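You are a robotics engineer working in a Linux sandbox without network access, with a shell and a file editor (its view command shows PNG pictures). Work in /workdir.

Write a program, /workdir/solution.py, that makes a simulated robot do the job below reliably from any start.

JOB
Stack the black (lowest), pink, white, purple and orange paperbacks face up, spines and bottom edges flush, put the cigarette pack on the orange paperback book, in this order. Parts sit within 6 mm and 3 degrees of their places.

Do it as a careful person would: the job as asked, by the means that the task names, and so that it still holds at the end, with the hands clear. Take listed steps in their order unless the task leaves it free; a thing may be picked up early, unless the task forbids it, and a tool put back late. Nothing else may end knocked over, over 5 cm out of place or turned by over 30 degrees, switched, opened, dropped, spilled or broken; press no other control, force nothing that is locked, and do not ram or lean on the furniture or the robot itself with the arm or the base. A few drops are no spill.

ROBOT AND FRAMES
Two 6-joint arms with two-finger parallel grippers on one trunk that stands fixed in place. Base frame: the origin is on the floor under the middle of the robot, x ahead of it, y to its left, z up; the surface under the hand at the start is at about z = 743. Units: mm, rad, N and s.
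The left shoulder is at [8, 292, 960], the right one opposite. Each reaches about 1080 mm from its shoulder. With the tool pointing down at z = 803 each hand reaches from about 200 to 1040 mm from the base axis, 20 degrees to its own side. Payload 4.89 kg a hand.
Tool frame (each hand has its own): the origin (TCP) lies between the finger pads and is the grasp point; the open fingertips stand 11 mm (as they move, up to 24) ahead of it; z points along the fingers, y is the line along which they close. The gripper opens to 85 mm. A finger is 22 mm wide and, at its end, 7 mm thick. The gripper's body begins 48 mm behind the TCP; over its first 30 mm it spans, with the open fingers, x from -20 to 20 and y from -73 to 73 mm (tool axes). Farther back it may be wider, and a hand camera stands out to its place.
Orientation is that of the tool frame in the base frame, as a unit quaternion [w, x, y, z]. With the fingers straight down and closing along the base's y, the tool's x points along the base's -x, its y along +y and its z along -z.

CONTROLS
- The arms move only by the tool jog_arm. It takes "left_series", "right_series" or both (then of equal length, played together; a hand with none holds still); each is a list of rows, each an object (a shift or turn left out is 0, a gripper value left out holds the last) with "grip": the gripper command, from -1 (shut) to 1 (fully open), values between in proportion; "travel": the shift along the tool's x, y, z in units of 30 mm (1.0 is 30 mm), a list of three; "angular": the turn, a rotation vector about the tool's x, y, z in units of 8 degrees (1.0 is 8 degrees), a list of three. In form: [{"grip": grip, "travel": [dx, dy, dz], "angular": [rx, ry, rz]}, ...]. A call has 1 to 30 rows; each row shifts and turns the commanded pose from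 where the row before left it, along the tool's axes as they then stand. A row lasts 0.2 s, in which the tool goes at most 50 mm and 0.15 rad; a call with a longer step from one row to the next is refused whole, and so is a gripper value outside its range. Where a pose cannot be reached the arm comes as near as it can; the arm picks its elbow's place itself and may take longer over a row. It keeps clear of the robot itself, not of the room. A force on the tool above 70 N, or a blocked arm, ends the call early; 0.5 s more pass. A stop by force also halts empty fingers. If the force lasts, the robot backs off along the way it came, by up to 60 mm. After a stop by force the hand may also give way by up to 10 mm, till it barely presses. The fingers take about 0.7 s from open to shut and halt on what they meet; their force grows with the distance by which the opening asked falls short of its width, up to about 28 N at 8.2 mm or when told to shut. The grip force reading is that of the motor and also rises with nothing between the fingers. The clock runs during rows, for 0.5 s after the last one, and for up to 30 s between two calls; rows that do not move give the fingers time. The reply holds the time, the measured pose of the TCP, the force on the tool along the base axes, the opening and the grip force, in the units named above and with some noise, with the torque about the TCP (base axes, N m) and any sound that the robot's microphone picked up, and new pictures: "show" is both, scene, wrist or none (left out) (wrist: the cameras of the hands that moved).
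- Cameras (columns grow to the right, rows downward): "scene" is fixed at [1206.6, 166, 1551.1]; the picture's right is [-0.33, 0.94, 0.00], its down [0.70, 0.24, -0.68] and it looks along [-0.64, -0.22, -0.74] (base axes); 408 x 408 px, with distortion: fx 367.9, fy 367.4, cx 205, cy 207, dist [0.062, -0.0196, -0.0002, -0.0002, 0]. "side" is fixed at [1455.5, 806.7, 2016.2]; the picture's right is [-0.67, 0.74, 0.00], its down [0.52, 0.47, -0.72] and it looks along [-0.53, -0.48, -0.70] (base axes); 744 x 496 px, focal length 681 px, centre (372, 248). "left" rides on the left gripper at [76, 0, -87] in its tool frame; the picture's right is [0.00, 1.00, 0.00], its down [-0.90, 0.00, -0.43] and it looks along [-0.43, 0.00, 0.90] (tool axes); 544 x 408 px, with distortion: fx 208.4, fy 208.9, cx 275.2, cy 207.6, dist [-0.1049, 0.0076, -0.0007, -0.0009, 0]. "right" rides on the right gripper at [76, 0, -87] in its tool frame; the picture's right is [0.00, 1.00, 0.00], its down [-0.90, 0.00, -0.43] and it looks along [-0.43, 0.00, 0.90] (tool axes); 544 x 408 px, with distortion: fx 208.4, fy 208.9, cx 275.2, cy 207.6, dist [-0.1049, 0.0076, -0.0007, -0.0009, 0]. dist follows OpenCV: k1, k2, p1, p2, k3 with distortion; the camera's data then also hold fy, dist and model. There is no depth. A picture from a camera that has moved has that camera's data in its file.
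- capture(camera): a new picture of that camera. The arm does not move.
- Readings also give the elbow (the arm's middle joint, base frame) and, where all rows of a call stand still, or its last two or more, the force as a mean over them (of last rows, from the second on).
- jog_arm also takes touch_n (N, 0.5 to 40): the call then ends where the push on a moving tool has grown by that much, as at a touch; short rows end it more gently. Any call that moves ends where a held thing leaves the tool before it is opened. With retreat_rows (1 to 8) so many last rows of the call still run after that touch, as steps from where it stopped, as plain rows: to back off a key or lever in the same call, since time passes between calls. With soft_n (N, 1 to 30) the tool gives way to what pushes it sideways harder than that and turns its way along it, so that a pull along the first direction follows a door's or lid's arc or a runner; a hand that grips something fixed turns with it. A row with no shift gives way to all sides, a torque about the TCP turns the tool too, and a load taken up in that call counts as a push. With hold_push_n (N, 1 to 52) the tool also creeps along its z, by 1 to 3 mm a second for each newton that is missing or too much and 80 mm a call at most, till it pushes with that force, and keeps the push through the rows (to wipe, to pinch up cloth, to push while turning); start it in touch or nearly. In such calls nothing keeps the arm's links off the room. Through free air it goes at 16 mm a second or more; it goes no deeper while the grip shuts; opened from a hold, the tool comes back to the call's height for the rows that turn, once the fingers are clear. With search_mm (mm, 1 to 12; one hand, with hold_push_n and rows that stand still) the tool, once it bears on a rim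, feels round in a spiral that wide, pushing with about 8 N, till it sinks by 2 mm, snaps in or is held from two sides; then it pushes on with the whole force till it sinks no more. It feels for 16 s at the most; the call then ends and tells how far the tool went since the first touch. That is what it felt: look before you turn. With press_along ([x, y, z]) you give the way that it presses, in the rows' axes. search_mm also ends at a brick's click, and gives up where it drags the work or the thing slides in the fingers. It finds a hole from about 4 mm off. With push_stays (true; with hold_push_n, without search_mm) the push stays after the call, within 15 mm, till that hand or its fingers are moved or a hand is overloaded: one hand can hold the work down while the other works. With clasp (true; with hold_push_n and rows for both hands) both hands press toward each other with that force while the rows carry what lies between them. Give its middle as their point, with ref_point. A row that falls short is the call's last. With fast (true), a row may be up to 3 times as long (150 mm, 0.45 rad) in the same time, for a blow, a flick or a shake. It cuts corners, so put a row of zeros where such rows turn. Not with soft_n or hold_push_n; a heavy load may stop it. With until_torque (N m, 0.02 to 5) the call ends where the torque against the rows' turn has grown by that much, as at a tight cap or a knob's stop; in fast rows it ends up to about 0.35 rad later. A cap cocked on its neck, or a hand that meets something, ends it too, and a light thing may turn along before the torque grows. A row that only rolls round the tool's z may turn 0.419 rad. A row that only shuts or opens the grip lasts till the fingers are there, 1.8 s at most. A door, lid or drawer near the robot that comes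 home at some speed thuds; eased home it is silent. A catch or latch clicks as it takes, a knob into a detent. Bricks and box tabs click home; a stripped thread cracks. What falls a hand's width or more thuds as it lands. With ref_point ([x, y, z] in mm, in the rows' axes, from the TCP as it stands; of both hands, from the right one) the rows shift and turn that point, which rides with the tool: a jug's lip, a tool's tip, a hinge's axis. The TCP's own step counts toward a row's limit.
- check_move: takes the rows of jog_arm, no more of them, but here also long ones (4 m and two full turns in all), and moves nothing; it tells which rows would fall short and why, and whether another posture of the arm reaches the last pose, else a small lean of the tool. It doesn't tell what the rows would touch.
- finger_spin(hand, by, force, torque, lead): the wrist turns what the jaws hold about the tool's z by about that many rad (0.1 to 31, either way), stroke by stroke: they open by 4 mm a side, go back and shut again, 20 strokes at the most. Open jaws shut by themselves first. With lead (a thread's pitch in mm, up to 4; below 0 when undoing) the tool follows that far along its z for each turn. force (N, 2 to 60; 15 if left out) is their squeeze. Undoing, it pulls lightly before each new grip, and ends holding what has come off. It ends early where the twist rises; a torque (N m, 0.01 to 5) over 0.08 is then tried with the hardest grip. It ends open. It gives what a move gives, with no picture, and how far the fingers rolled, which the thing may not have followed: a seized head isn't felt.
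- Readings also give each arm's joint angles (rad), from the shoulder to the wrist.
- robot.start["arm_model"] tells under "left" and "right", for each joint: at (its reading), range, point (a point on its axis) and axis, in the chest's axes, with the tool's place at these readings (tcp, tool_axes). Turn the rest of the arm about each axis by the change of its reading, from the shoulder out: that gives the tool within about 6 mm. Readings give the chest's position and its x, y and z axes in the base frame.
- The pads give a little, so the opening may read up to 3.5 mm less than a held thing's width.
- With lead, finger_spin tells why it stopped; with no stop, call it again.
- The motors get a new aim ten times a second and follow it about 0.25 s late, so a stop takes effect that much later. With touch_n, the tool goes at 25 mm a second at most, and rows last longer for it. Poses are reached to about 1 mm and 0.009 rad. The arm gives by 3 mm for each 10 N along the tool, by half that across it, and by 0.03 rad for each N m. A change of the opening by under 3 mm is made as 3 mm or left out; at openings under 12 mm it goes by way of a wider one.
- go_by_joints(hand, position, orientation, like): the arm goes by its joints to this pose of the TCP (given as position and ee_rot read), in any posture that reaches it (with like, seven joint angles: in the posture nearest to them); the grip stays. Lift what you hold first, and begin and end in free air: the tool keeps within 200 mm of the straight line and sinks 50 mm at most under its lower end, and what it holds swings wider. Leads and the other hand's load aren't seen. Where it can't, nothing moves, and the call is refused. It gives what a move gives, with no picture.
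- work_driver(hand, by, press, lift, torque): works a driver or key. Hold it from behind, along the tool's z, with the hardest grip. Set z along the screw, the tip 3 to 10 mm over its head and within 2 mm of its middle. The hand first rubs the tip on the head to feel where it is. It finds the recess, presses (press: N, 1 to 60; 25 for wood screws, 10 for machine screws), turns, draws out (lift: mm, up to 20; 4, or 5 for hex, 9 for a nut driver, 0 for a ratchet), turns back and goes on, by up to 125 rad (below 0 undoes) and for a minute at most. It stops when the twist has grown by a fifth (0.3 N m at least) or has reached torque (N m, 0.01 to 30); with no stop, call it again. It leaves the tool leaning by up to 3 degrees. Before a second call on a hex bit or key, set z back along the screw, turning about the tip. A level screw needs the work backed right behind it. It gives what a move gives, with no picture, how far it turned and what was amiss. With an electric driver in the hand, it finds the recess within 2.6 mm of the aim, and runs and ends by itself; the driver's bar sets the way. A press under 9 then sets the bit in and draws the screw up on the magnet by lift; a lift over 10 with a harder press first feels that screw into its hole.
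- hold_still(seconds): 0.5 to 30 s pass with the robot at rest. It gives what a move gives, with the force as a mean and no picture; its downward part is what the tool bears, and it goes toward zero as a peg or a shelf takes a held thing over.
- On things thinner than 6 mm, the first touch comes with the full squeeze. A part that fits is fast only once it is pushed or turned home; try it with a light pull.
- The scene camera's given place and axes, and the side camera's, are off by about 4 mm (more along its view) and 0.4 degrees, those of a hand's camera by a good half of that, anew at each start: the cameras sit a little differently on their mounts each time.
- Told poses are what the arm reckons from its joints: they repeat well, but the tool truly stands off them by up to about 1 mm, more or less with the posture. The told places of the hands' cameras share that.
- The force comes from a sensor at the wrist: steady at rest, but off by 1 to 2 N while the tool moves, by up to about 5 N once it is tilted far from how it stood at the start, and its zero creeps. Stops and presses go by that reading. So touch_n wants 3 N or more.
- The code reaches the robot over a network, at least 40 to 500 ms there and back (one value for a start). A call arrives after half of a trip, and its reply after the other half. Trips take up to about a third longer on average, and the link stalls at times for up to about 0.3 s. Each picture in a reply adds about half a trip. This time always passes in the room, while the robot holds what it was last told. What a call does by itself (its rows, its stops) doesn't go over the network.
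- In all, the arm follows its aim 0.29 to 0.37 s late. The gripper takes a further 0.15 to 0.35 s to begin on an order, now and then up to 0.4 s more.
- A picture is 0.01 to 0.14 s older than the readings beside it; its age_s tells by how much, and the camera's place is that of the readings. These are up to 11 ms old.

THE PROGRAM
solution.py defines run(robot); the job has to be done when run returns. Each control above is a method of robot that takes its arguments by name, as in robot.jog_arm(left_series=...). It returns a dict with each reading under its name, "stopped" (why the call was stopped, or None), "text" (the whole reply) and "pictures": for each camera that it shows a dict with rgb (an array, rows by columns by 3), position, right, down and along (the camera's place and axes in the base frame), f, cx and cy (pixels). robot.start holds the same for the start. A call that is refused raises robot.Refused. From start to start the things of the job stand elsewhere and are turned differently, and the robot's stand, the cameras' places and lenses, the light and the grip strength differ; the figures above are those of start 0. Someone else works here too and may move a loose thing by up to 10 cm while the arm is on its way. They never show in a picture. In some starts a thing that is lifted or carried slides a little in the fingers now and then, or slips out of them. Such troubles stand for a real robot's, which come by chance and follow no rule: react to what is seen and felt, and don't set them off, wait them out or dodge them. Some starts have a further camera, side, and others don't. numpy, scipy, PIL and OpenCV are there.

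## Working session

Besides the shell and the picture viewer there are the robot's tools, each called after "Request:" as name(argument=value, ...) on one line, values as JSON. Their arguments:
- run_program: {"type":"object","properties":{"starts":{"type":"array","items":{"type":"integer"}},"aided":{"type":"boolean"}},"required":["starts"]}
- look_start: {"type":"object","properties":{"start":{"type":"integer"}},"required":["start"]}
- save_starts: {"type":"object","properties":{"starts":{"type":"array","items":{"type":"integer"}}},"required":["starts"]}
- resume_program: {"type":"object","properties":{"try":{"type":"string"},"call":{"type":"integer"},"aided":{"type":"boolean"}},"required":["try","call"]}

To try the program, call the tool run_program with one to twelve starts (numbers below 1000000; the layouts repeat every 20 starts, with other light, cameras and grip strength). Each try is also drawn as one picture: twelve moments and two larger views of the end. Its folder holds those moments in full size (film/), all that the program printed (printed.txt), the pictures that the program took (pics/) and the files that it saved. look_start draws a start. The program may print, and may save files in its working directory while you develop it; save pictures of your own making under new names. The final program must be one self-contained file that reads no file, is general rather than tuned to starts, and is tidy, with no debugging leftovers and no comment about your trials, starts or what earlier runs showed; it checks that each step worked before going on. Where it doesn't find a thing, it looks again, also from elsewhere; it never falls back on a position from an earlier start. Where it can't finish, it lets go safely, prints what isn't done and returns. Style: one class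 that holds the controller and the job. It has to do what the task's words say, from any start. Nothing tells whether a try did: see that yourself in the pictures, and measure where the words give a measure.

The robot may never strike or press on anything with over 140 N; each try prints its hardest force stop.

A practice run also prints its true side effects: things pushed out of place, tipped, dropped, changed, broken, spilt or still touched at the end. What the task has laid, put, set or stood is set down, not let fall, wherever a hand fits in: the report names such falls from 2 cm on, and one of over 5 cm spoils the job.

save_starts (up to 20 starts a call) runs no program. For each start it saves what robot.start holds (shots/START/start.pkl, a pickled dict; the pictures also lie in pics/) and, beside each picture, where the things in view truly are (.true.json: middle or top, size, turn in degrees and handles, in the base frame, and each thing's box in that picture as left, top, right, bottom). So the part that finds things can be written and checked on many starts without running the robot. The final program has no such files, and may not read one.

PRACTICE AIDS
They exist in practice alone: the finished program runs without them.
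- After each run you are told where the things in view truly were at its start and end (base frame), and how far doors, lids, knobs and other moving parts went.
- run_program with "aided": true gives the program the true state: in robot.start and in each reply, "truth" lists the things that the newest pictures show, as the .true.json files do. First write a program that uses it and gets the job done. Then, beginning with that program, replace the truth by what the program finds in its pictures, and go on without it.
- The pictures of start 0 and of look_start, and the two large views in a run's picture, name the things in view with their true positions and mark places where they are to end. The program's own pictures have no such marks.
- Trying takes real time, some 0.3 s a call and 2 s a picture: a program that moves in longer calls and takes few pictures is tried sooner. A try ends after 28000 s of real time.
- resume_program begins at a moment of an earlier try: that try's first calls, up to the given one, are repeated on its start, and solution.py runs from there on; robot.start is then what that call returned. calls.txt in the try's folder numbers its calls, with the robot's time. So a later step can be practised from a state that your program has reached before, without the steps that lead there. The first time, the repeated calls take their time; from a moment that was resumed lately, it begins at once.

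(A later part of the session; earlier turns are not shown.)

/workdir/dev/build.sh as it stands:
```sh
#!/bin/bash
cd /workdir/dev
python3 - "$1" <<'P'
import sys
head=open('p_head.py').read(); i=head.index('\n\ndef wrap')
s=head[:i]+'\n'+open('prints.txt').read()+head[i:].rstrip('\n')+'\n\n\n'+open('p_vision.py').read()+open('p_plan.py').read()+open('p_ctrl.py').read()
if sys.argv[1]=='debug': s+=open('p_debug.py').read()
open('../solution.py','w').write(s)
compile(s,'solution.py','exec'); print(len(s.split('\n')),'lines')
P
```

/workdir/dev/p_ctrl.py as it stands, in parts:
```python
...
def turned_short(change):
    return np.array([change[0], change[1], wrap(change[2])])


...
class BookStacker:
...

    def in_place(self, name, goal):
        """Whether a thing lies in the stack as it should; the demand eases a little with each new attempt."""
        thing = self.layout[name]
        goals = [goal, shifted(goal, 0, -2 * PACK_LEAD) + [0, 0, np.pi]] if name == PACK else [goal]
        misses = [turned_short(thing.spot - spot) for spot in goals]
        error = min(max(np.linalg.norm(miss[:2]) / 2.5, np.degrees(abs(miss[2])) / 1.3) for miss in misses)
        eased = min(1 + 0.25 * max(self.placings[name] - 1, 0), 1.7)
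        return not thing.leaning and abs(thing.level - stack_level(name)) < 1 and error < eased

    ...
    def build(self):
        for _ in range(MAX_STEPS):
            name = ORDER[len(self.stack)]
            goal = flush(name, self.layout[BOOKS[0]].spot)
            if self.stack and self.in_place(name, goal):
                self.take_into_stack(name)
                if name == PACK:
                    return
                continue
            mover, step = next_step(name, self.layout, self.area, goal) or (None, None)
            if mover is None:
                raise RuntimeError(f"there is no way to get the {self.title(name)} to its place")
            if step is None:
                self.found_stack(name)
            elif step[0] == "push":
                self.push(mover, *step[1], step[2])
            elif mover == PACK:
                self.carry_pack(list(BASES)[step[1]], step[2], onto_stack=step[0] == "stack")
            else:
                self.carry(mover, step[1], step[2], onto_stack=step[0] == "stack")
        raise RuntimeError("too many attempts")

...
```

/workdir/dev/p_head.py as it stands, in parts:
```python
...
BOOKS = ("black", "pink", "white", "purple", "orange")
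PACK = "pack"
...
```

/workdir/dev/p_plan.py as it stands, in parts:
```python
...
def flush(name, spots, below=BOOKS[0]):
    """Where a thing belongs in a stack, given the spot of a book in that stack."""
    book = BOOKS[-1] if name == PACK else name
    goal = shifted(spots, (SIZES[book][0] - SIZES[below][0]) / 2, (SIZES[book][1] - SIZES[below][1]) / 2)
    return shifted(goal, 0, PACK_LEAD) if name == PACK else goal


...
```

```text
truly, at the end (base frame, mm): black paperback book middle [767.0, -41.0, 748.0], turned 54.0 degrees; pale pink paperback book middle [771.0, -45.0, 766.0], turned 54.0 degrees; white paperback book middle [771.0, -44.0, 776.0], turned 54.0 degrees; purple paperback book middle [778.0, -63.0, 790.0], turned 54.0 degrees; orange paperback book middle [778.0, -68.0, 809.0], turned 54.0 degrees; cigarette pack middle [779.0, -67.0, 831.0], turned 55.0 degrees; wooden book rack middle [555.0, 710.0, 808.0], turned 180.0 degrees; cigarette pack lid middle [745.0, -42.0, 834.0], turned to -0.0 degrees (shut 0.0, open 150.0); cover of the yellow paperback book middle [802.0, 562.0, 775.0], turned to -0.0 degrees (shut 0.0, open 180.0); front half of the yellow paperback book middle [802.0, 562.0, 772.0], turned to -0.0 degrees (shut 0.0, open 180.0); yellow paperback book middle [802.0, 562.0, 765.0], turned 86.0 degrees; cover of the orange paperback book middle [778.0, -68.0, 820.0], turned to -0.0 degrees (shut 0.0, open 180.0); front half of the orange paperback book middle [778.0, -68.0, 816.0], turned to -0.0 degrees (shut 0.0, open 180.0); cover of the blue paperback book middle [800.0, 565.0, 760.0], turned to -0.0 degrees (shut 0.0, open 180.0); front half of the blue paperback book middle [800.0, 565.0, 756.0], turned to -0.0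 degrees (shut 0.0, open 180.0)
truly, parts that move: cover of the black paperback book turns from 0 (shut) to 180 (open) degrees: -0 at the start, -0 to -0 on the way, -0 at the end; front half of the black paperback book turns from 0 (shut) to 180 (open) degrees: -0 at the start, -0 to -0 on the way, -0 at the end; cover of the purple paperback book turns from 0 (shut) to 180 (open) degrees: -0 at the start, -0 to -0 on the way, -0 at the end; front half of the purple paperback book turns from 0 (shut) to 180 (open) degrees: -0 at the start, -0 to -0 on the way, -0 at the end; cover of the pale pink paperback book turns from 0 (shut) to 180 (open) degrees: -0 at the start, -0 to -0 on the way, -0 at the end; front half of the pale pink paperback book turns from 0 (shut) to 180 (open) degrees: -0 at the start, -0 to -0 on the way, -0 at the end; cover of the orange paperback book turns from 0 (shut) to 180 (open) degrees: -0 at the start, -0 to -0 on the way, -0 at the end; front half of the orange paperback book turns from 0 (shut) to 180 (open) degrees: -0 at the start, -0 to -0 on the way, -0 at the end
stack 6 plans 9 [] real 851s

start 306: the program ran to its end; ended at 604 s after 336 calls; force stops 0; side effects: none; picture: runs/021_start306/film.png
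truly, at the start (base frame, mm): black paperback book middle [753.0, -227.0, 755.0], turned 92.0 degrees; pale pink paperback book middle [701.0, -129.0, 745.0], turned 142.0 degrees; white paperback book middle [604.0, 11.0, 746.0], turned 153.0 degrees; purple paperback book middle [702.0, 221.0, 748.0], turned 91.0 degrees; orange paperback book middle [810.0, 433.0, 747.0], turned -6.0 degrees; cigarette pack middle [971.0, 129.0, 753.0], turned 32.0 degrees; cover of the purple paperback book middle [702.0, 221.0, 762.0], turned to -0.0 degrees (shut 0.0, open 180.0); front half of the purple paperback book middle [702.0, 221.0, 757.0], turned to -0.0 degrees (shut 0.0, open 180.0); cover of the orange paperback book middle [810.0, 433.0, 758.0], turned to -0.0 degrees (shut 0.0, open 180.0); front half of the orange paperback book middle [810.0, 433.0, 754.0], turned to -0.0 degrees (shut 0.0, open 180.0); cover of the pale pink paperback book middle [701.0, -129.0, 751.0], turned to -0.0 degrees (shut 0.0, open 180.0); cover of the white paperback book middle [604.0, 11.0, 754.0], turned to -0.0 degrees (shut 0.0, open 180.0); front half of the pale pink paperback book middle [701.0, -129.0, 749.0], turned to -0.0 degrees (shut 0.0, open 180.0); front half of the white paperback book middle [604.0, 11.0, 751.0], turned to -0.0 degrees (shut 0.0, open 180.0); cover of the black paperback book middle [754.0, -227.0, 771.0], turned to -0.0 degrees (shut 0.0, open 180.0); front half of the black paperback book middle [754.0, -227.0, 765.0], turned to -0.0 degrees (shut 0.0, open 180.0)
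truly, at the end (base frame, mm): black paperback book middle [774.0, -86.0, 748.0], turned 149.0 degrees; pale pink paperback book middle [778.0, -81.0, 766.0], turned 148.0 degrees; white paperback book middle [777.0, -78.0, 776.0], turned 149.0 degrees; purple paperback book middle [795.0, -73.0, 790.0], turned 148.0 degrees; orange paperback book middle [800.0, -69.0, 809.0], turned 148.0 degrees; cigarette pack middle [802.0, -70.0, 831.0], turned 149.0 degrees; cigarette pack lid middle [780.0, -105.0, 834.0], turned to -0.0 degrees (shut 0.0, open 150.0)
truly, parts that move: cover of the purple paperback book turns from 0 (shut) to 180 (open) degrees: -0 at the start, -0 to -0 on the way, -0 at the end; front half of the purple paperback book turns from 0 (shut) to 180 (open) degrees: -0 at the start, -0 to -0 on the way, -0 at the end; cover of the orange paperback book turns from 0 (shut) to 180 (open) degrees: -0 at the start, -0 to -0 on the way, -0 at the end; front half of the orange paperback book turns from 0 (shut) to 180 (open) degrees: -0 at the start, -0 to -0 on the way, -0 at the end; cover of the pale pink paperback book turns from 0 (shut) to 180 (open) degrees: -0 at the start, -0 to -0 on the way, -0 at the end; cover of the white paperback book turns from 0 (shut) to 180 (open) degrees: -0 at the start, -0 to -0 on the way, -0 at the end; front half of the pale pink paperback book turns from 0 (shut) to 180 (open) degrees: -0 at the start, -0 to -0 on the way, -0 at the end; front half of the white paperback book turns from 0 (shut) to 180 (open) degrees: -0 at the start, -0 to -0 on the way, -0 at the end
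stack 6 plans 16 ["follow False {'touch_n': 5} {'left': (array([", 'in_place purple False off 2.8 [ 1.7 -1.9  0.2', 'close_in False pack cov 0.00 [] d[0. 0. 0. 0.'] real 1125s

start 307: the program ran to its end; ended at 409 s after 229 calls; force stops 0; side effects: none; picture: runs/021_start307/film.png
truly, at the start (base frame, mm): black paperback book middle [657.0, -237.0, 755.0], turned 83.0 degrees; pale pink paperback book middle [621.0, -132.0, 745.0], turned 132.0 degrees; white paperback book middle [460.0, -8.0, 746.0], turned 157.0 degrees; purple paperback book middle [622.0, 204.0, 748.0], turned 95.0 degrees; orange paperback book middle [673.0, 416.0, 747.0], turned -145.0 degrees; cigarette pack middle [837.0, 39.0, 753.0], turned -36.0 degrees; cover of the purple paperback book middle [622.0, 204.0, 762.0], turned to -0.0 degrees (shut 0.0, open 180.0); cover of the orange paperback book middle [673.0, 416.0, 758.0], turned to -0.0 degrees (shut 0.0, open 180.0); front half of the purple paperback book middle [622.0, 204.0, 757.0], turned to -0.0 degrees (shut 0.0, open 180.0); front half of the orange paperback book middle [673.0, 416.0, 754.0], turned to -0.0 degrees (shut 0.0, open 180.0); cover of the black paperback book middle [657.0, -237.0, 771.0], turned to -0.0 degrees (shut 0.0, open 180.0); front half of the black paperback book middle [657.0, -237.0, 765.0], turned to -0.0 degrees (shut 0.0, open 180.0); cover of the pale pink paperback book middle [621.0, -132.0, 751.0], turned to -0.0 degrees (shut 0.0, open 180.0); front half of the pale pink paperback book middle [621.0, -132.0, 749.0], turned to -0.0 degrees (shut 0.0, open 180.0); cover of the white paperback book middle [460.0, -8.0, 754.0], turned to -0.0 degrees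 (shut 0.0, open 180.0); front half of the white paperback book middle [460.0, -8.0, 751.0], turned to -0.0 degrees (shut 0.0, open 180.0)
truly, at the end (base frame, mm): black paperback book middle [777.0, -2.0, 748.0], turned 44.0 degrees; pale pink paperback book middle [780.0, -7.0, 766.0], turned 43.0 degrees; white paperback book middle [781.0, -6.0, 776.0], turned 43.0 degrees; purple paperback book middle [785.0, -26.0, 790.0], turned 44.0 degrees; orange paperback book middle [785.0, -31.0, 809.0], turned 43.0 degrees; cigarette pack middle [786.0, -31.0, 831.0], turned 43.0 degrees
truly, parts that move: cover of the purple paperback book turns from 0 (shut) to 180 (open) degrees: -0 at the start, -0 to -0 on the way, -0 at the end; cover of the orange paperback book turns from 0 (shut) to 180 (open) degrees: -0 at the start, -0 to -0 on the way, -0 at the end; front half of the purple paperback book turns from 0 (shut) to 180 (open) degrees: -0 at the start, -0 to -0 on the way, -0 at the end; front half of the orange paperback book turns from 0 (shut) to 180 (open) degrees: -0 at the start, -0 to -0 on the way, -0 at the end; cover of the black paperback book turns from 0 (shut) to 180 (open) degrees: -0 at the start, -0 to -0 on the way, -0 at the end; front half of the black paperback book turns from 0 (shut) to 180 (open) degrees: -0 at the start, -0 to -0 on the way, -0 at the end; cover of the pale pink paperback book turns from 0 (shut) to 180 (open) degrees: -0 at the start, -0 to -0 on the way, -0 at the end; front half of the pale pink paperback book turns from 0 (shut) to 180 (open) degrees: -0 at the start, -0 to -0 on the way, -0 at the end
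stack 6 plans 9 [] real 800s

start 308: the program ran to its end; ended at 402 s after 243 calls; force stops 0; side effects: none; picture: runs/021_start308/film.png
truly, at the start (base frame, mm): black paperback book middle [667.0, -286.0, 755.0], turned 117.0 degrees; pale pink paperback book middle [578.0, -219.0, 745.0], turned 167.0 degrees; white paperback book middle [410.0, -109.0, 746.0], turned 157.0 degrees; purple paperback book middle [556.0, 121.0, 748.0], turned 87.0 degrees; orange paperback book middle [568.0, 343.0, 747.0], turned 179.0 degrees; cigarette pack middle [856.0, 43.0, 753.0], turned -144.0 degrees; cover of the purple paperback book middle [556.0, 121.0, 762.0], turned to -0.0 degrees (shut 0.0, open 180.0); front half of the purple paperback book middle [556.0, 121.0, 757.0], turned to -0.0 degrees (shut 0.0, open 180.0); cover of the pale pink paperback book middle [578.0, -219.0, 751.0], turned to -0.0 degrees (shut 0.0, open 180.0); front half of the pale pink paperback book middle [578.0, -219.0, 749.0], turned to -0.0 degrees (shut 0.0, open 180.0); cover of the black paperback book middle [667.0, -286.0, 771.0], turned to -0.0 degrees (shut 0.0, open 180.0); front half of the black paperback book middle [667.0, -286.0, 765.0], turned to -0.0 degrees (shut 0.0, open 180.0); cover of the orange paperback book middle [568.0, 343.0, 758.0], turned to -0.0 degrees (shut 0.0, open 180.0); cover of the white paperback book middle [410.0, -109.0, 754.0], turned to -0.0 degrees (shut 0.0, open 180.0); front half of the orange paperback book middle [568.0, 343.0, 754.0], turned to -0.0 degrees (shut 0.0, open 180.0); front half of the white paperback book middle [410.0, -109.0, 751.0], turned to -0.0 degrees (shut 0.0, open 180.0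)
truly, at the end (base frame, mm): black paperback book middle [756.0, -156.0, 748.0], turned 168.0 degrees; pale pink paperback book middle [757.0, -150.0, 766.0], turned 169.0 degrees; white paperback book middle [756.0, -149.0, 776.0], turned 169.0 degrees; purple paperback book middle [770.0, -136.0, 790.0], turned 169.0 degrees; orange paperback book middle [775.0, -133.0, 809.0], turned 169.0 degrees; cigarette pack middle [775.0, -133.0, 831.0], turned 169.0 degrees; wooden book rack middle [505.0, 660.0, 808.0], turned 180.0 degrees; cigarette pack lid middle [767.0, -174.0, 834.0], turned to -0.0 degrees (shut 0.0, open 150.0); cover of the yellow paperback book middle [752.0, 512.0, 775.0], turned to -0.0 degrees (shut 0.0, open 180.0); front half of the yellow paperback book middle [752.0, 512.0, 772.0], turned to -0.0 degrees (shut 0.0, open 180.0); yellow paperback book middle [752.0, 512.0, 765.0], turned 86.0 degrees; cover of the blue paperback book middle [750.0, 515.0, 760.0], turned to -0.0 degrees (shut 0.0, open 180.0); front half of the blue paperback book middle [750.0, 515.0, 756.0], turned to -0.0 degrees (shut 0.0, open 180.0); blue paperback book middle [750.0, 515.0, 747.0], turned 94.0 degrees; cover of the white paperback book middle [756.0, -149.0, 784.0], turned to -0.0 degrees (shut 0.0, open 180.0); front half of the white paperback book middle [756.0, -149.0, 781.0], turned to -0.0 degrees (shut 0.0, open 180.0)
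truly, parts that move: cover of the purple paperback book turns from 0 (shut) to 180 (open) degrees: -0 at the start, -0 to -0 on the way, -0 at the end; front half of the purple paperback book turns from 0 (shut) to 180 (open) degrees: -0 at the start, -0 to -0 on the way, -0 at the end; cover of the pale pink paperback book turns from 0 (shut) to 180 (open) degrees: -0 at the start, -0 to -0 on the way, -0 at the end; front half of the pale pink paperback book turns from 0 (shut) to 180 (open) degrees: -0 at the start, -0 to -0 on the way, -0 at the end; cover of the black paperback book turns from 0 (shut) to 180 (open) degrees: -0 at the start, -0 to -0 on the way, -0 at the end; front half of the black paperback book turns from 0 (shut) to 180 (open) degrees: -0 at the start, -0 to -0 on the way, -0 at the end; cover of the orange paperback book turns from 0 (shut) to 180 (open) degrees: -0 at the start, -0 to -0 on the way, -0 at the end; cover of the white paperback book turns from 0 (shut) to 180 (open) degrees: -0 at the start, -0 to -0 on the way, -0 at the end
stack 6 plans 10 [] real 800s

start 309: the program ran to its end; ended at 646 s after 337 calls; force stops 0; side effects: none; picture: runs/021_start309/film.png
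truly, at the start (base frame, mm): black paperback book middle [783.0, -365.0, 755.0], turned 105.0 degrees; pale pink paperback book middle [709.0, -282.0, 745.0], turned 155.0 degrees; white paperback book middle [512.0, -149.0, 746.0], turned 149.0 degrees; purple paperback book middle [643.0, 76.0, 748.0], turned 102.0 degrees; orange paperback book middle [655.0, 319.0, 747.0], turned 168.0 degrees; cigarette pack middle [873.0, 54.0, 753.0], turned 169.0 degrees; cover of the purple paperback book middle [643.0, 76.0, 762.0], turned to -0.0 degrees (shut 0.0, open 180.0); front half of the purple paperback book middle [643.0, 76.0, 757.0], turned to -0.0 degrees (shut 0.0, open 180.0); cover of the orange paperback book middle [655.0, 319.0, 758.0], turned to -0.0 degrees (shut 0.0, open 180.0); front half of the orange paperback book middle [655.0, 319.0, 754.0], turned to -0.0 degrees (shut 0.0, open 180.0); cover of the white paperback book middle [512.0, -149.0, 754.0], turned to -0.0 degrees (shut 0.0, open 180.0); front half of the white paperback book middle [512.0, -149.0, 751.0], turned to -0.0 degrees (shut 0.0, open 180.0); cover of the pale pink paperback book middle [709.0, -282.0, 751.0], turned to -0.0 degrees (shut 0.0, open 180.0); front half of the pale pink paperback book middle [709.0, -282.0, 749.0], turned to -0.0 degrees (shut 0.0, open 180.0); cover of the black paperback book middle [784.0, -365.0, 771.0], turned to -0.0 degrees (shut 0.0, open 180.0); front half of the black paperback book middle [783.0, -365.0, 765.0], turned to -0.0 degrees (shut 0.0, open 180.0)
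truly, at the end (base frame, mm): black paperback book middle [879.0, -132.0, 748.0], turned -161.0 degrees; pale pink paperback book middle [877.0, -125.0, 766.0], turned -161.0 degrees; white paperback book middle [874.0, -125.0, 776.0], turned -160.0 degrees; purple paperback book middle [880.0, -106.0, 790.0], turned -160.0 degrees; orange paperback book middle [884.0, -101.0, 809.0], turned -160.0 degrees; cigarette pack middle [885.0, -102.0, 831.0], turned -161.0 degrees; wooden book rack middle [605.0, 610.0, 808.0], turned -180.0 degrees; book middle [615.0, 685.0, 857.0], turned 90.0 degrees; cover of the yellow paperback book middle [852.0, 462.0, 775.0], turned to -0.0 degrees (shut 0.0, open 180.0); front half of the yellow paperback book middle [852.0, 462.0, 772.0], turned to -0.0 degrees (shut 0.0, open 180.0); yellow paperback book middle [852.0, 462.0, 765.0], turned 86.0 degrees
truly, parts that move: cover of the purple paperback book turns from 0 (shut) to 180 (open) degrees: -0 at the start, -0 to -0 on the way, -0 at the end; front half of the purple paperback book turns from 0 (shut) to 180 (open) degrees: -0 at the start, -0 to -0 on the way, -0 at the end; cover of the orange paperback book turns from 0 (shut) to 180 (open) degrees: -0 at the start, -0 to -0 on the way, -0 at the end; front half of the orange paperback book turns from 0 (shut) to 180 (open) degrees: -0 at the start, -0 to -0 on the way, -0 at the end; cover of the white paperback book turns from 0 (shut) to 180 (open) degrees: -0 at the start, -0 to -0 on the way, -0 at the end; front half of the white paperback book turns from 0 (shut) to 180 (open) degrees: -0 at the start, -0 to -0 on the way, -0 at the end; cover of the pale pink paperback book turns from 0 (shut) to 180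 (open) degrees: -0 at the start, -0 to -0 on the way, -0 at the end; front half of the pale pink paperback book turns from 0 (shut) to 180 (open) degrees: -0 at the start, -0 to -0 on the way, -0 at the end
stack 6 plans 15 ['in_place pink False off 3.5 [ 0.1 -0.5  1.4]', 'close_in False purple cov 0.56 [15, 22] d[ 2.'] real 1121s
```

```bash
cd /workdir; ls runs/021_start306; cat > dev/meas.py <<'P'
import sys,numpy as np
OFF=[(0,-6.5),(1,-7),(-10,-23),(-14.5,-27)]
for line in sys.stdin:
    if not line.strip(): continue
    v=list(map(float,line.split())); s=int(v[0]); S=np.reshape(v[1:],(6,3)); a=np.radians(S[0,2]); R=np.array([[np.cos(a),-np.sin(a)],[np.sin(a),np.cos(a)]])
    e=[np.linalg.norm(S[i+1,:2]-S[0,:2]-R@o) for i,o in enumerate(OFF)]+[np.linalg.norm(S[5,:2]-S[4,:2])]
    d=[(S[i,2]-S[0 if i<5 else 4,2]+90)%180-90 if i==5 else (S[i,2]-S[0,2]+180)%360-180 for i in range(1,6)]
    print(s,' '.join('%.1f/%d'%x for x in zip(e,d)),'OK' if max(e)<6 and max(map(abs,d))<3 else 'FAIL')
P
python3 dev/meas.py <<'E'
300 735 -130 145 739 -126 145 738 -124 145 756 -116 145 762 -116 145 764 -115 145
301 760 -39 -135 756 -33 -135 755 -34 -135 750 -17 -136 751 -12 -135 750 -8 -135
302 838 -127 -178 838 -121 -178 837 -120 -178 848 -104 -178 852 -99 -178 852 -100 -178
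303 788 -121 163 790 -116 163 789 -115 163 803 -103 163 810 -100 163 810 -100 163
304 636 -199 118 641 -198 118 641 -197 118 659 -198 118 665 -200 118 667 -199 118
305 767 -41 54 771 -45 54 771 -44 54 778 -63 54 778 -68 54 779 -67 55
306 774 -86 149 778 -81 148 777 -78 149 795 -73 148 800 -69 148 802 -70 149
307 777 -2 44 780 -7 43 781 -6 43 785 -26 44 785 -31 43 786 -31 43
308 756 -156 168 757 -150 169 756 -149 169 770 -136 169 775 -133 169 775 -133 169
309 879 -132 -161 877 -125 -161 874 -125 -160 880 -106 -160 884 -101 -160 885 -102 -161
E
grep -nE "PLAN|!!|False|STOP|SOUND|LOST|failed" runs/021_start306/log.txt | cut -c1-260
```

```text
calls.txt
film
film.png
layout.pkl
log.txt
pics
printed.txt
solution.py
300 1.4/0 0.4/0 1.0/0 0.4/0 2.2/0 OK
301 1.5/0 1.0/0 1.6/-1 2.4/0 4.1/0 OK
302 0.5/0 0.2/0 0.9/0 0.7/0 1.0/0 OK
303 1.2/0 1.0/0 1.7/0 0.6/0 0.0/0 OK
304 2.2/0 2.3/0 2.2/0 1.9/0 2.2/0 OK
305 1.3/0 2.3/0 1.8/0 2.4/0 1.4/1 OK
306 0.9/-1 1.5/0 1.7/-1 1.4/-1 2.2/1 OK
307 1.5/-1 1.6/-1 0.9/0 0.6/-1 1.0/0 OK
308 0.5/1 0.5/1 0.7/1 0.9/1 0.0/0 OK
309 0.9/0 1.9/1 1.4/1 0.8/1 1.4/-1 OK
8:  12    24 PLAN black -> black ('push', "('right', 0, np.int64(1))", '(897.8 -197.8 126.1)') 51.3s
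13:  26    74 PLAN black -> purple ('push', "('left', 2, np.int64(3))", '(613.0 223.8 70.6)') 3.1s
15:  33    91       STOP stopped in row 8 (left hand): the force on the tool changed by as much as was asked; the commanded p
16:  33    91       follow False {'touch_n': 5} {'left': (array([ 0.4, -0.1, 15.2]), array([ 0.2, -0.1,  1.2]), array([181.2,   0. ]))}
17:  37    93      see False purple (777.8 199.2 92.1) lv0.0  cov 1.00 [66, 65] d[-0.1  0.2  1.1 -0. ] z19.2 tilt 0.5 moved 79.5
19:  37    93 PLAN black -> purple ('push', "('left', 2, np.int64(3))", '(616.3 226.8 68.5)') 15.1s
24:  50   121 PLAN black -> pink ('carry', '3', '(840.0 200.0 135.0)') 50.9s
39:  77   176 PLAN black -> black ('push', "('right', 2, np.int64(2))", '(775.1 -84.4 149.0)') 26.7s
44:  90   213 PLAN black -> black None 2.5s
47:  94   221 PLAN pink -> pink ('stack', '3', '(777.5 -79.8 148.5)') 0.4s
54: 110   248      see False purple (615.0 228.6 69.5) lv0.0  cov 0.47 [16, 15] d[-2.7  1.5  0.1  0.5] z19.5 tilt 0.7 moved 4.7
70: 127   276 PLAN white -> white ('stack', '0', '(776.9 -78.9 148.5)') 0.6s
89: 157   319 PLAN purple -> purple ('stack', '0', '(794.6 -71.0 148.5)') 1.6s
109: 190   375   in_place purple False off 2.8 [ 1.7 -1.9  0.2]
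110: 190   375 PLAN purple -> purple ('stack', '3', '(794.6 -71.0 148.5)') 0.1s
131: 222   422 PLAN orange -> orange ('push', "('left', 2, np.int64(1))", '(809.4 328.4 18.2)') 0.9s
136: 236   452 PLAN orange -> orange ('push', "('left', 2, np.int64(0))", '(655.4 227.5 62.6)') 0.8s
142: 250   478 PLAN orange -> orange ('stack', '0', '(800.5 -69.9 148.5)') 1.0s
165: 285   530 PLAN pack -> pack ('push', "('left', 2, np.int64(0))", '(870.7 98.6 7.5)') 1.1s
170: 299   556 PLAN pack -> pack ('stack', '0', '(798.2 -73.8 148.5)') 0.5s
172: 307   567    close_in False pack cov 0.00 [] d[0. 0. 0. 0.] z21.0 tilt 0.0
173: 307   567 PLAN pack -> pack ('stack', '0', '(798.2 -73.8 148.5)') 0.7s
```

```bash
cd /workdir; for s in 300 301 302 303 304 305 307 308 309; do echo == $s; grep -nE "!!|False|STOP|SOUND|LOST|failed|TEXT" runs/021_start$s/log.txt | grep -v "follow False {'touch_n': 3}" | cut -c1-200; grep -E "moved [0-9]{2,}" runs/021_start$s/log.txt | cut -c1-170; done; for s in 2 3 4; do grep -E "FAIL" /tmp/s$s.txt | cut -c1-300; done
```

```text
== 300
== 301
141: 239   432       STOP stopped in row 3 (left hand): the force on the tool changed by as much as was asked; the commanded p
== 302
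47:  99   228       travel failed {'left': array([ 0.8,  0.1,  0.6,  0. , -0. ]), 'right': array([ 0. , -0.7, -0.1,  0. ,  0. ])}
70: 134   287       travel failed {'left': array([0.5, 0.5, 0.8, 0. , 0. ]), 'right': array([-0. , -1. , -0.4, -0. , -0. ])}
140: 255   501       STOP stopped in row 7 (left hand): the force on the tool changed by as much as was asked; the commanded p
== 303
67: 123   228       travel failed {'left': array([-0.6, -0. , -0.8, -0. , -0. ]), 'right': array([-0.2, -0.6, -0.7, -0. ,  0. ])}
119: 208   352   in_place orange False off 3.5 [ 2.6 -0.2  0.5]
145: 253   413       STOP stopped in row 7 (left hand): the force on the tool changed by as much as was asked; the commanded p
== 304
150: 261   459       STOP stopped in row 7 (right hand): the force on the tool changed by as much as was asked; the commanded 
  40    98      see True purple (681.0 74.4 -6.8) lv0.0  cov 1.00 [65, 63, 66] d[-1.6  1.9  2.   0.1] z19.7 tilt 0.3 moved 62.2
== 305
12:  24    68       travel failed {'left': array([ 0.5,  0.6, -0.6, -0. , -0. ])}
17:  30    80       STOP stopped in row 7 (left hand): the force on the tool changed by as much as was asked; the commanded p
== 307
16:  29    73       STOP stopped in row 6 (left hand): the force on the tool changed by as much as was asked; the commanded p
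 168   313      see True orange (565.6 162.5 -73.2) lv0.0  cov 1.00 [27, 27] d[ 0.2  0.1 -0.7 -0.1] z15.6 tilt 0.4 moved 25.5
== 308
11:  22    63       travel failed {'right': array([-0.6,  0.5, -0.5, -0. , -0. ])}
17:  37    99       travel failed {'right': array([0.8, 0.1, 0.1, 0. , 0. ])}
133: 236   392       STOP stopped in row 7 (left hand): the force on the tool changed by as much as was asked; the commanded p
== 309
27:  67   203       travel failed {'left': array([-0.7, -1. ,  0.2,  0. , -0. ])}
32:  73   215       STOP stopped in row 7 (left hand): the force on the tool changed by as much as was asked; the commanded p
66: 134   318   in_place pink False off 3.5 [ 0.1 -0.5  1.4]
71: 145   334       travel failed {'left': array([-0.8, -0.5, -0.2, -0. , -0. ]), 'right': array([-0.2,  0.5,  0.2,  0. , -0. ])}
108: 205   433    close_in False purple cov 0.56 [15, 22] d[ 2.3  2.6  2.1 -1.6] z20.3 tilt 0.9
142: 269   535      see False pack (839.3 202.3 178.1) lv0.0  cov 0.92 [2, 5, 10] d[-1.5  2.6  0.1 -0.4] z21.1 tilt 1.3 moved 4.2
163: 301   588       travel failed {'left': array([-0.9, -0.1, -0.6, -0. ,  0. ])}
168: 307   598       STOP stopped in row 4 (left hand): the force on the tool changed by as much as was asked; the commanded p
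```

```bash
cd /workdir/dev; python3 - <<'P'
s=open('p_ctrl.py').read()
a='''    def in_place(self, name, goal):'''
b='''    def place_of(self, name):
        """Where a thing belongs: a book flush with the lowest and the highest so far, the pack on the highest."""
        stack = self.stack or [name]
        lowest, highest = (flush(name, self.layout[book].spot, book) for book in (stack[0], stack[-1]))
        return highest if name == PACK else lowest + turned_short(highest - lowest) / 2

'''
assert s.count(a)==1
s=s.replace(a,b+a)
a="            goal = flush(name, self.layout[BOOKS[0]].spot)\n"
assert s.count(a)==1
s=s.replace(a,"            goal = self.place_of(name)\n")
open('p_ctrl.py','w').write(s)
P
bash build.sh debug; awk 'length>120' p_ctrl.py; grep -n "self.stack" p_ctrl.py
```

```text
1561 lines
79:        self.layout, self.area, self.stack = {}, None, []
215:        covered = [name for name in self.stack if things_on(name, without(self.layout, held, PACK))]
220:            if name == target or moved > (8 if name in self.stack else 4):
221:                self.stack = [other for other in self.stack if other != name]
284:        planned, stack = self.layout[name], list(self.stack)
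291:                     and seen.leaning == planned.leaning and self.stack == stack)
458:        top = self.stack[-1]
490:        origin, stack = self.layout[name].spot, list(self.stack)
500:            if onto_stack and self.stack != stack:
507:                if not (last_try or self.stack_is_unmoved(cameras)):
579:        stack = self.stack or [name]
593:        self.stack.append(name)
607:            name = ORDER[len(self.stack)]
609:            if self.stack and self.in_place(name, goal):
647:            undone = [self.title(name) for name in ORDER if name not in self.stack]
```

Request:
run_program(starts=[310,311,312,313,314,315,316,317,318,319])

```text
start 310: the program ran to its end; ended at 645 s after 305 calls; force stops 0; side effects: none; picture: runs/022_start310/film.png
truly, at the start (base frame, mm): black paperback book middle [606.0, -343.0, 755.0], turned 88.0 degrees; pale pink paperback book middle [560.0, -243.0, 745.0], turned 138.0 degrees; white paperback book middle [415.0, -110.0, 746.0], turned 154.0 degrees; purple paperback book middle [621.0, 77.0, 748.0], turned -7.0 degrees; orange paperback book middle [515.0, 362.0, 747.0], turned -90.0 degrees; cigarette pack middle [793.0, -18.0, 753.0], turned -104.0 degrees; cover of the black paperback book middle [607.0, -344.0, 771.0], turned to -0.0 degrees (shut 0.0, open 180.0); front half of the black paperback book middle [607.0, -344.0, 765.0], turned to -0.0 degrees (shut 0.0, open 180.0); cover of the purple paperback book middle [621.0, 77.0, 762.0], turned to -0.0 degrees (shut 0.0, open 180.0); front half of the purple paperback book middle [621.0, 77.0, 757.0], turned to -0.0 degrees (shut 0.0, open 180.0); cover of the orange paperback book middle [515.0, 362.0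, 758.0], turned to -0.0 degrees (shut 0.0, open 180.0); front half of the orange paperback book middle [515.0, 362.0, 754.0], turned to -0.0 degrees (shut 0.0, open 180.0); cover of the pale pink paperback book middle [560.0, -243.0, 751.0], turned to -0.0 degrees (shut 0.0, open 180.0); front half of the pale pink paperback book middle [560.0, -243.0, 749.0], turned to -0.0 degrees (shut 0.0, open 180.0); cigarette pack lid middle [834.0, -28.0, 756.0], turned to -0.0 degrees (shut 0.0, open 150.0); cover of the yellow paperback book middle [752.0, 512.0, 775.0], turned to -0.0 degrees (shut 0.0, open 180.0)
truly, at the end (base frame, mm): black paperback book middle [580.0, 60.0, 748.0], turned -135.0 degrees; pale pink paperback book middle [575.0, 65.0, 766.0], turned -136.0 degrees; white paperback book middle [574.0, 65.0, 776.0], turned -136.0 degrees; purple paperback book middle [571.0, 83.0, 790.0], turned -136.0 degrees; orange paperback book middle [572.0, 89.0, 809.0], turned -136.0 degrees; cigarette pack middle [571.0, 89.0, 831.0], turned -135.0 degrees; cover of the orange paperback book middle [572.0, 89.0, 820.0], turned to -0.0 degrees (shut 0.0, open 180.0); front half of the orange paperback book middle [572.0, 89.0, 816.0], turned to -0.0 degrees (shut 0.0, open 180.0); cover of the purple paperback book middle [571.0, 83.0, 804.0], turned to -0.0 degrees (shut 0.0, open 180.0); front half of the purple paperback book middle [571.0, 83.0, 799.0], turned to -0.0 degrees (shut 0.0, open 180.0); cigarette pack lid middle [601.0, 59.0, 834.0], turned to -0.0 degrees (shut 0.0, open 150.0); cover of the white paperback book middle [574.0, 65.0, 784.0], turned to -0.0 degrees (shut 0.0, open 180.0); front half of the white paperback book middle [574.0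, 65.0, 781.0], turned to -0.0 degrees (shut 0.0, open 180.0); wooden book rack middle [505.0, 660.0, 808.0], turned -180.0 degrees; cover of the pale pink paperback book middle [575.0, 65.0, 772.0], turned to -0.0 degrees (shut 0.0, open 180.0); front half of the pale pink paperback book middle [575.0, 65.0, 770.0], turned to -0.0 degrees (shut 0.0, open 180.0)
truly, parts that move: cover of the black paperback book turns from 0 (shut) to 180 (open) degrees: -0 at the start, -0 to -0 on the way, -0 at the end; front half of the black paperback book turns from 0 (shut) to 180 (open) degrees: -0 at the start, -0 to -0 on the way, -0 at the end; cover of the purple paperback book turns from 0 (shut) to 180 (open) degrees: -0 at the start, -0 to -0 on the way, -0 at the end; front half of the purple paperback book turns from 0 (shut) to 180 (open) degrees: -0 at the start, -0 to -0 on the way, -0 at the end; cover of the orange paperback book turns from 0 (shut) to 180 (open) degrees: -0 at the start, -0 to -0 on the way, -0 at the end; front half of the orange paperback book turns from 0 (shut) to 180 (open) degrees: -0 at the start, -0 to -0 on the way, -0 at the end; cover of the pale pink paperback book turns from 0 (shut) to 180 (open) degrees: -0 at the start, -0 to -0 on the way, -0 at the end; front half of the pale pink paperback book turns from 0 (shut) to 180 (open) degrees: -0 at the start, -0 to -0 on the way, -0 at the end
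stack 6 plans 12 [] real 1140s

start 311: the program ran to its end; ended at 638 s after 292 calls; force stops 0; side effects: none; picture: runs/022_start311/film.png
truly, at the start (base frame, mm): black paperback book middle [664.0, -367.0, 755.0], turned 100.0 degrees; pale pink paperback book middle [598.0, -278.0, 745.0], turned 150.0 degrees; white paperback book middle [410.0, -159.0, 746.0], turned 157.0 degrees; purple paperback book middle [637.0, 30.0, 748.0], turned -143.0 degrees; orange paperback book middle [521.0, 312.0, 747.0], turned 29.0 degrees; cigarette pack middle [871.0, -85.0, 753.0], turned -38.0 degrees; cover of the black paperback book middle [664.0, -368.0, 771.0], turned to -0.0 degrees (shut 0.0, open 180.0); front half of the black paperback book middle [664.0, -368.0, 765.0], turned to -0.0 degrees (shut 0.0, open 180.0); cover of the pale pink paperback book middle [598.0, -278.0, 751.0], turned to -0.0 degrees (shut 0.0, open 180.0); front half of the pale pink paperback book middle [598.0, -278.0, 749.0], turned to -0.0 degrees (shut 0.0, open 180.0); cover of the purple paperback book middle [637.0, 30.0, 762.0], turned to -0.0 degrees (shut 0.0, open 180.0); front half of the purple paperback book middle [637.0, 30.0, 757.0], turned to -0.0 degrees (shut 0.0, open 180.0); cover of the orange paperback book middle [521.0, 312.0, 758.0], turned to -0.0 degrees (shut 0.0, open 180.0); cover of the white paperback book middle [410.0, -159.0, 754.0], turned to -0.0 degrees (shut 0.0, open 180.0); front half of the white paperback book middle [410.0, -159.0, 751.0], turned to -0.0 degrees (shut 0.0, open 180.0); front half of the orange paperback book middle [521.0, 312.0, 754.0], turned to -0.0 degrees (shut 0.0, open 180.0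)
truly, at the end (base frame, mm): black paperback book middle [801.0, -196.0, 748.0], turned -178.0 degrees; pale pink paperback book middle [801.0, -191.0, 766.0], turned -178.0 degrees; white paperback book middle [799.0, -191.0, 776.0], turned -177.0 degrees; purple paperback book middle [810.0, -174.0, 790.0], turned -177.0 degrees; orange paperback book middle [813.0, -170.0, 809.0], turned -178.0 degrees; cigarette pack middle [813.0, -169.0, 831.0], turned -178.0 degrees; wooden book rack middle [505.0, 610.0, 808.0], turned 180.0 degrees; book middle [515.0, 685.0, 857.0], turned 90.0 degrees; cover of the yellow paperback book middle [752.0, 462.0, 775.0], turned to -0.0 degrees (shut 0.0, open 180.0); front half of the yellow paperback book middle [752.0, 462.0, 772.0], turned to -0.0 degrees (shut 0.0, open 180.0); yellow paperback book middle [752.0, 462.0, 765.0], turned 86.0 degrees; cover of the blue paperback book middle [750.0, 465.0, 760.0], turned to -0.0 degrees (shut 0.0, open 180.0); front half of the blue paperback book middle [750.0, 465.0, 756.0], turned to -0.0 degrees (shut 0.0, open 180.0); blue paperback book middle [750.0, 465.0, 747.0], turned 94.0 degrees; cigarette pack lid middle [815.0, -210.0, 834.0], turned to -0.0 degrees (shut 0.0, open 150.0); cover of the white paperback book middle [799.0, -191.0, 784.0], turned to -0.0 degrees (shut 0.0, open 180.0)
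truly, parts that move: cover of the black paperback book turns from 0 (shut) to 180 (open) degrees: -0 at the start, -0 to -0 on the way, -0 at the end; front half of the black paperback book turns from 0 (shut) to 180 (open) degrees: -0 at the start, -0 to -0 on the way, -0 at the end; cover of the pale pink paperback book turns from 0 (shut) to 180 (open) degrees: -0 at the start, -0 to -0 on the way, -0 at the end; front half of the pale pink paperback book turns from 0 (shut) to 180 (open) degrees: -0 at the start, -0 to -0 on the way, -0 at the end; cover of the purple paperback book turns from 0 (shut) to 180 (open) degrees: -0 at the start, -0 to -0 on the way, -0 at the end; front half of the purple paperback book turns from 0 (shut) to 180 (open) degrees: -0 at the start, -0 to -0 on the way, -0 at the end; cover of the orange paperback book turns from 0 (shut) to 180 (open) degrees: -0 at the start, -0 to -0 on the way, -0 at the end; cover of the white paperback book turns from 0 (shut) to 180 (open) degrees: -0 at the start, -0 to -0 on the way, -0 at the end
stack 6 plans 12 [] real 1147s

start 312: the program ran to its end; ended at 447 s after 239 calls; force stops 0; side effects: none; picture: runs/022_start312/film.png
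truly, at the start (base frame, mm): black paperback book middle [657.0, -357.0, 755.0], turned 114.0 degrees; pale pink paperback book middle [572.0, -286.0, 745.0], turned 164.0 degrees; white paperback book middle [412.0, -159.0, 746.0], turned 165.0 degrees; purple paperback book middle [580.0, 75.0, 748.0], turned 78.0 degrees; orange paperback book middle [529.0, 314.0, 747.0], turned -18.0 degrees; cigarette pack middle [842.0, -80.0, 753.0], turned 50.0 degrees; cover of the purple paperback book middle [580.0, 75.0, 762.0], turned to -0.0 degrees (shut 0.0, open 180.0); front half of the purple paperback book middle [580.0, 75.0, 757.0], turned to -0.0 degrees (shut 0.0, open 180.0); cover of the black paperback book middle [658.0, -357.0, 771.0], turned to -0.0 degrees (shut 0.0, open 180.0); front half of the black paperback book middle [658.0, -357.0, 765.0], turned to -0.0 degrees (shut 0.0, open 180.0); cover of the pale pink paperback book middle [572.0, -286.0, 751.0], turned to -0.0 degrees (shut 0.0, open 180.0); front half of the pale pink paperback book middle [572.0, -286.0, 749.0], turned to -0.0 degrees (shut 0.0, open 180.0); cover of the orange paperback book middle [529.0, 314.0, 758.0], turned to -0.0 degrees (shut 0.0, open 180.0); front half of the orange paperback book middle [529.0, 314.0, 754.0], turned to -0.0 degrees (shut 0.0, open 180.0); cover of the yellow paperback book middle [752.0, 462.0, 775.0], turned to -0.0 degrees (shut 0.0, open 180.0); front half of the yellow paperback book middle [752.0, 462.0, 772.0], turned to -0.0 degrees (shut 0.0, open 180.0)
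truly, at the end (base frame, mm): black paperback book middle [761.0, -60.0, 748.0], turned 144.0 degrees; pale pink paperback book middle [763.0, -55.0, 766.0], turned 143.0 degrees; white paperback book middle [763.0, -55.0, 776.0], turned 144.0 degrees; purple paperback book middle [781.0, -48.0, 790.0], turned 144.0 degrees; orange paperback book middle [787.0, -46.0, 809.0], turned 143.0 degrees; cigarette pack middle [787.0, -45.0, 831.0], turned 143.0 degrees; wooden book rack middle [505.0, 610.0, 808.0], turned 180.0 degrees; book middle [515.0, 685.0, 857.0], turned 90.0 degrees; cover of the yellow paperback book middle [752.0, 462.0, 775.0], turned to -0.0 degrees (shut 0.0, open 180.0); front half of the yellow paperback book middle [752.0, 462.0, 772.0], turned to -0.0 degrees (shut 0.0, open 180.0); yellow paperback book middle [752.0, 462.0, 765.0], turned 86.0 degrees; cover of the blue paperback book middle [750.0, 465.0, 760.0], turned to -0.0 degrees (shut 0.0, open 180.0); front half of the blue paperback book middle [750.0, 465.0, 756.0], turned to -0.0 degrees (shut 0.0, open 180.0); blue paperback book middle [750.0, 465.0, 747.0], turned 94.0 degrees; cigarette pack lid middle [761.0, -78.0, 834.0], turned to -0.0 degrees (shut 0.0, open 150.0)
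truly, parts that move: cover of the purple paperback book turns from 0 (shut) to 180 (open) degrees: -0 at the start, -0 to -0 on the way, -0 at the end; front half of the purple paperback book turns from 0 (shut) to 180 (open) degrees: -0 at the start, -0 to -0 on the way, -0 at the end; cover of the black paperback book turns from 0 (shut) to 180 (open) degrees: -0 at the start, -0 to -0 on the way, -0 at the end; front half of the black paperback book turns from 0 (shut) to 180 (open) degrees: -0 at the start, -0 to -0 on the way, -0 at the end; cover of the pale pink paperback book turns from 0 (shut) to 180 (open) degrees: -0 at the start, -0 to -0 on the way, -0 at the end; front half of the pale pink paperback book turns from 0 (shut) to 180 (open) degrees: -0 at the start, -0 to -0 on the way, -0 at the end; cover of the orange paperback book turns from 0 (shut) to 180 (open) degrees: -0 at the start, -0 to -0 on the way, -0 at the end; front half of the orange paperback book turns from 0 (shut) to 180 (open) degrees: -0 at the start, -0 to -0 on the way, -0 at the end
stack 6 plans 10 [] real 963s

start 313: the program ran to its end; ended at 681 s after 320 calls; force stops 0; side effects: cigarette was pushed out of place; picture: runs/022_start313/film.png
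truly, at the start (base frame, mm): black paperback book middle [824.0, -322.0, 755.0], turned 102.0 degrees; pale pink paperback book middle [756.0, -234.0, 745.0], turned 152.0 degrees; white paperback book middle [563.0, -90.0, 746.0], turned 149.0 degrees; purple paperback book middle [774.0, 79.0, 748.0], turned 177.0 degrees; orange paperback book middle [754.0, 348.0, 747.0], turned -102.0 degrees; cigarette pack middle [956.0, 61.0, 753.0], turned 115.0 degrees; cover of the orange paperback book middle [754.0, 348.0, 758.0], turned to -0.0 degrees (shut 0.0, open 180.0); front half of the orange paperback book middle [754.0, 348.0, 754.0], turned to -0.0 degrees (shut 0.0, open 180.0); cover of the purple paperback book middle [774.0, 79.0, 762.0], turned to -0.0 degrees (shut 0.0, open 180.0); front half of the purple paperback book middle [774.0, 79.0, 757.0], turned to -0.0 degrees (shut 0.0, open 180.0); cover of the black paperback book middle [825.0, -322.0, 771.0], turned to -0.0 degrees (shut 0.0, open 180.0); front half of the black paperback book middle [825.0, -322.0, 765.0], turned to -0.0 degrees (shut 0.0, open 180.0); cover of the pale pink paperback book middle [756.0, -234.0, 751.0], turned to -0.0 degrees (shut 0.0, open 180.0); front half of the pale pink paperback book middle [756.0, -234.0, 749.0], turned to -0.0 degrees (shut 0.0, open 180.0); cover of the white paperback book middle [563.0, -90.0, 754.0], turned to -0.0 degrees (shut 0.0, open 180.0); front half of the white paperback book middle [563.0, -90.0, 751.0], turned to -0.0 degrees (shut 0.0, open 180.0)
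truly, at the end (base frame, mm): black paperback book middle [727.0, -168.0, 748.0], turned 161.0 degrees; pale pink paperback book middle [729.0, -164.0, 766.0], turned 161.0 degrees; white paperback book middle [727.0, -165.0, 776.0], turned 161.0 degrees; purple paperback book middle [742.0, -153.0, 790.0], turned 161.0 degrees; orange paperback book middle [748.0, -151.0, 809.0], turned 161.0 degrees; cigarette pack middle [747.0, -150.0, 831.0], turned 161.0 degrees; cigarette pack lid middle [734.0, -190.0, 834.0], turned to -0.0 degrees (shut 0.0, open 150.0); cover of the white paperback book middle [727.0, -165.0, 784.0], turned to -0.0 degrees (shut 0.0, open 180.0); front half of the white paperback book middle [727.0, -165.0, 781.0], turned to -0.0 degrees (shut 0.0, open 180.0); cover of the orange paperback book middle [748.0, -151.0, 820.0], turned to -0.0 degrees (shut 0.0, open 180.0); cover of the purple paperback book middle [742.0, -153.0, 804.0], turned to -0.0 degrees (shut 0.0, open 180.0); front half of the orange paperback book middle [748.0, -151.0, 816.0], turned to -0.0 degrees (shut 0.0, open 180.0); cover of the pale pink paperback book middle [729.0, -164.0, 772.0], turned to -0.0 degrees (shut 0.0, open 180.0); cover of the black paperback book middle [727.0, -168.0, 763.0], turned to -0.0 degrees (shut 0.0, open 180.0); front half of the pale pink paperback book middle [729.0, -164.0, 770.0], turned to -0.0 degrees (shut 0.0, open 180.0); front half of the purple paperback book middle [742.0, -153.0, 799.0], turned to -0.0 degrees (shut 0.0, open 180.0)
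truly, parts that move: cover of the orange paperback book turns from 0 (shut) to 180 (open) degrees: -0 at the start, -0 to -0 on the way, -0 at the end; front half of the orange paperback book turns from 0 (shut) to 180 (open) degrees: -0 at the start, -0 to -0 on the way, -0 at the end; cover of the purple paperback book turns from 0 (shut) to 180 (open) degrees: -0 at the start, -0 to -0 on the way, -0 at the end; front half of the purple paperback book turns from 0 (shut) to 180 (open) degrees: -0 at the start, -0 to -0 on the way, -0 at the end; cover of the black paperback book turns from 0 (shut) to 180 (open) degrees: -0 at the start, -0 to -0 on the way, -0 at the end; front half of the black paperback book turns from 0 (shut) to 180 (open) degrees: -0 at the start, -0 to -0 on the way, -0 at the end; cover of the pale pink paperback book turns from 0 (shut) to 180 (open) degrees: -0 at the start, -0 to -0 on the way, -0 at the end; front half of the pale pink paperback book turns from 0 (shut) to 180 (open) degrees: -0 at the start, -0 to -0 on the way, -0 at the end
stack 6 plans 16 [] real 1180s

start 314: the program ran to its end; ended at 550 s after 280 calls; force stops 0; side effects: none; picture: runs/022_start314/film.png
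truly, at the start (base frame, mm): black paperback book middle [680.0, -389.0, 755.0], turned 101.0 degrees; pale pink paperback book middle [613.0, -301.0, 745.0], turned 151.0 degrees; white paperback book middle [488.0, -159.0, 746.0], turned 161.0 degrees; purple paperback book middle [712.0, 52.0, 748.0], turned 5.0 degrees; orange paperback book middle [648.0, 293.0, 747.0], turned 88.0 degrees; cigarette pack middle [878.0, 6.0, 753.0], turned 82.0 degrees; cover of the purple paperback book middle [712.0, 52.0, 762.0], turned to -0.0 degrees (shut 0.0, open 180.0); cover of the black paperback book middle [680.0, -389.0, 771.0], turned to -0.0 degrees (shut 0.0, open 180.0); front half of the purple paperback book middle [712.0, 52.0, 757.0], turned to -0.0 degrees (shut 0.0, open 180.0); front half of the black paperback book middle [680.0, -389.0, 765.0], turned to -0.0 degrees (shut 0.0, open 180.0); cover of the orange paperback book middle [648.0, 293.0, 758.0], turned to -0.0 degrees (shut 0.0, open 180.0); front half of the orange paperback book middle [648.0, 293.0, 754.0], turned to -0.0 degrees (shut 0.0, open 180.0); cover of the pale pink paperback book middle [613.0, -301.0, 751.0], turned to -0.0 degrees (shut 0.0, open 180.0); front half of the pale pink paperback book middle [613.0, -301.0, 749.0], turned to -0.0 degrees (shut 0.0, open 180.0); cigarette pack lid middle [837.0, 12.0, 756.0], turned to -0.0 degrees (shut 0.0, open 150.0); cover of the yellow paperback book middle [802.0, 462.0, 775.0], turned to -0.0 degrees (shut 0.0, open 180.0)
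truly, at the end (base frame, mm): black paperback book middle [511.0, -132.0, 748.0], turned 146.0 degrees; pale pink paperback book middle [515.0, -127.0, 766.0], turned 145.0 degrees; white paperback book middle [514.0, -126.0, 776.0], turned 145.0 degrees; purple paperback book middle [532.0, -118.0, 790.0], turned 145.0 degrees; orange paperback book middle [538.0, -117.0, 809.0], turned 145.0 degrees; cigarette pack middle [538.0, -114.0, 831.0], turned 145.0 degrees; cigarette pack lid middle [514.0, -148.0, 834.0], turned to -0.0 degrees (shut 0.0, open 150.0); cover of the orange paperback book middle [538.0, -117.0, 820.0], turned to -0.0 degrees (shut 0.0, open 180.0); front half of the orange paperback book middle [538.0, -117.0, 816.0], turned to -0.0 degrees (shut 0.0, open 180.0); cover of the purple paperback book middle [532.0, -118.0, 804.0], turned to -0.0 degrees (shut 0.0, open 180.0); cover of the white paperback book middle [514.0, -126.0, 784.0], turned to -0.0 degrees (shut 0.0, open 180.0); front half of the purple paperback book middle [532.0, -118.0, 799.0], turned to -0.0 degrees (shut 0.0, open 180.0); front half of the white paperback book middle [514.0, -126.0, 781.0], turned to -0.0 degrees (shut 0.0, open 180.0); cover of the pale pink paperback book middle [515.0, -127.0, 772.0], turned to -0.0 degrees (shut 0.0, open 180.0); front half of the pale pink paperback book middle [515.0, -127.0, 770.0], turned to -0.0 degrees (shut 0.0, open 180.0); cover of the black paperback book middle [511.0, -132.0, 763.0], turned to -0.0 degrees (shut 0.0, open 180.0)
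truly, parts that move: cover of the purple paperback book turns from 0 (shut) to 180 (open) degrees: -0 at the start, -0 to -0 on the way, -0 at the end; cover of the black paperback book turns from 0 (shut) to 180 (open) degrees: -0 at the start, -0 to -0 on the way, -0 at the end; front half of the purple paperback book turns from 0 (shut) to 180 (open) degrees: -0 at the start, -0 to -0 on the way, -0 at the end; front half of the black paperback book turns from 0 (shut) to 180 (open) degrees: -0 at the start, -0 to -0 on the way, -0 at the end; cover of the orange paperback book turns from 0 (shut) to 180 (open) degrees: -0 at the start, -0 to -0 on the way, -0 at the end; front half of the orange paperback book turns from 0 (shut) to 180 (open) degrees: -0 at the start, -0 to -0 on the way, -0 at the end; cover of the pale pink paperback book turns from 0 (shut) to 180 (open) degrees: -0 at the start, -0 to -0 on the way, -0 at the end; front half of the pale pink paperback book turns from 0 (shut) to 180 (open) degrees: -0 at the start, -0 to -0 on the way, -0 at the end
stack 6 plans 12 ['close_in False white cov 0.00 [] d[0. 0. 0. 0', 'hover False white', 'close_in False white cov 1.00 [3, 13] d[0.6 0'] real 1047s

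start 315: the program ran to its end; ended at 771 s after 369 calls; force stops 0; side effects: none; picture: runs/022_start315/film.png
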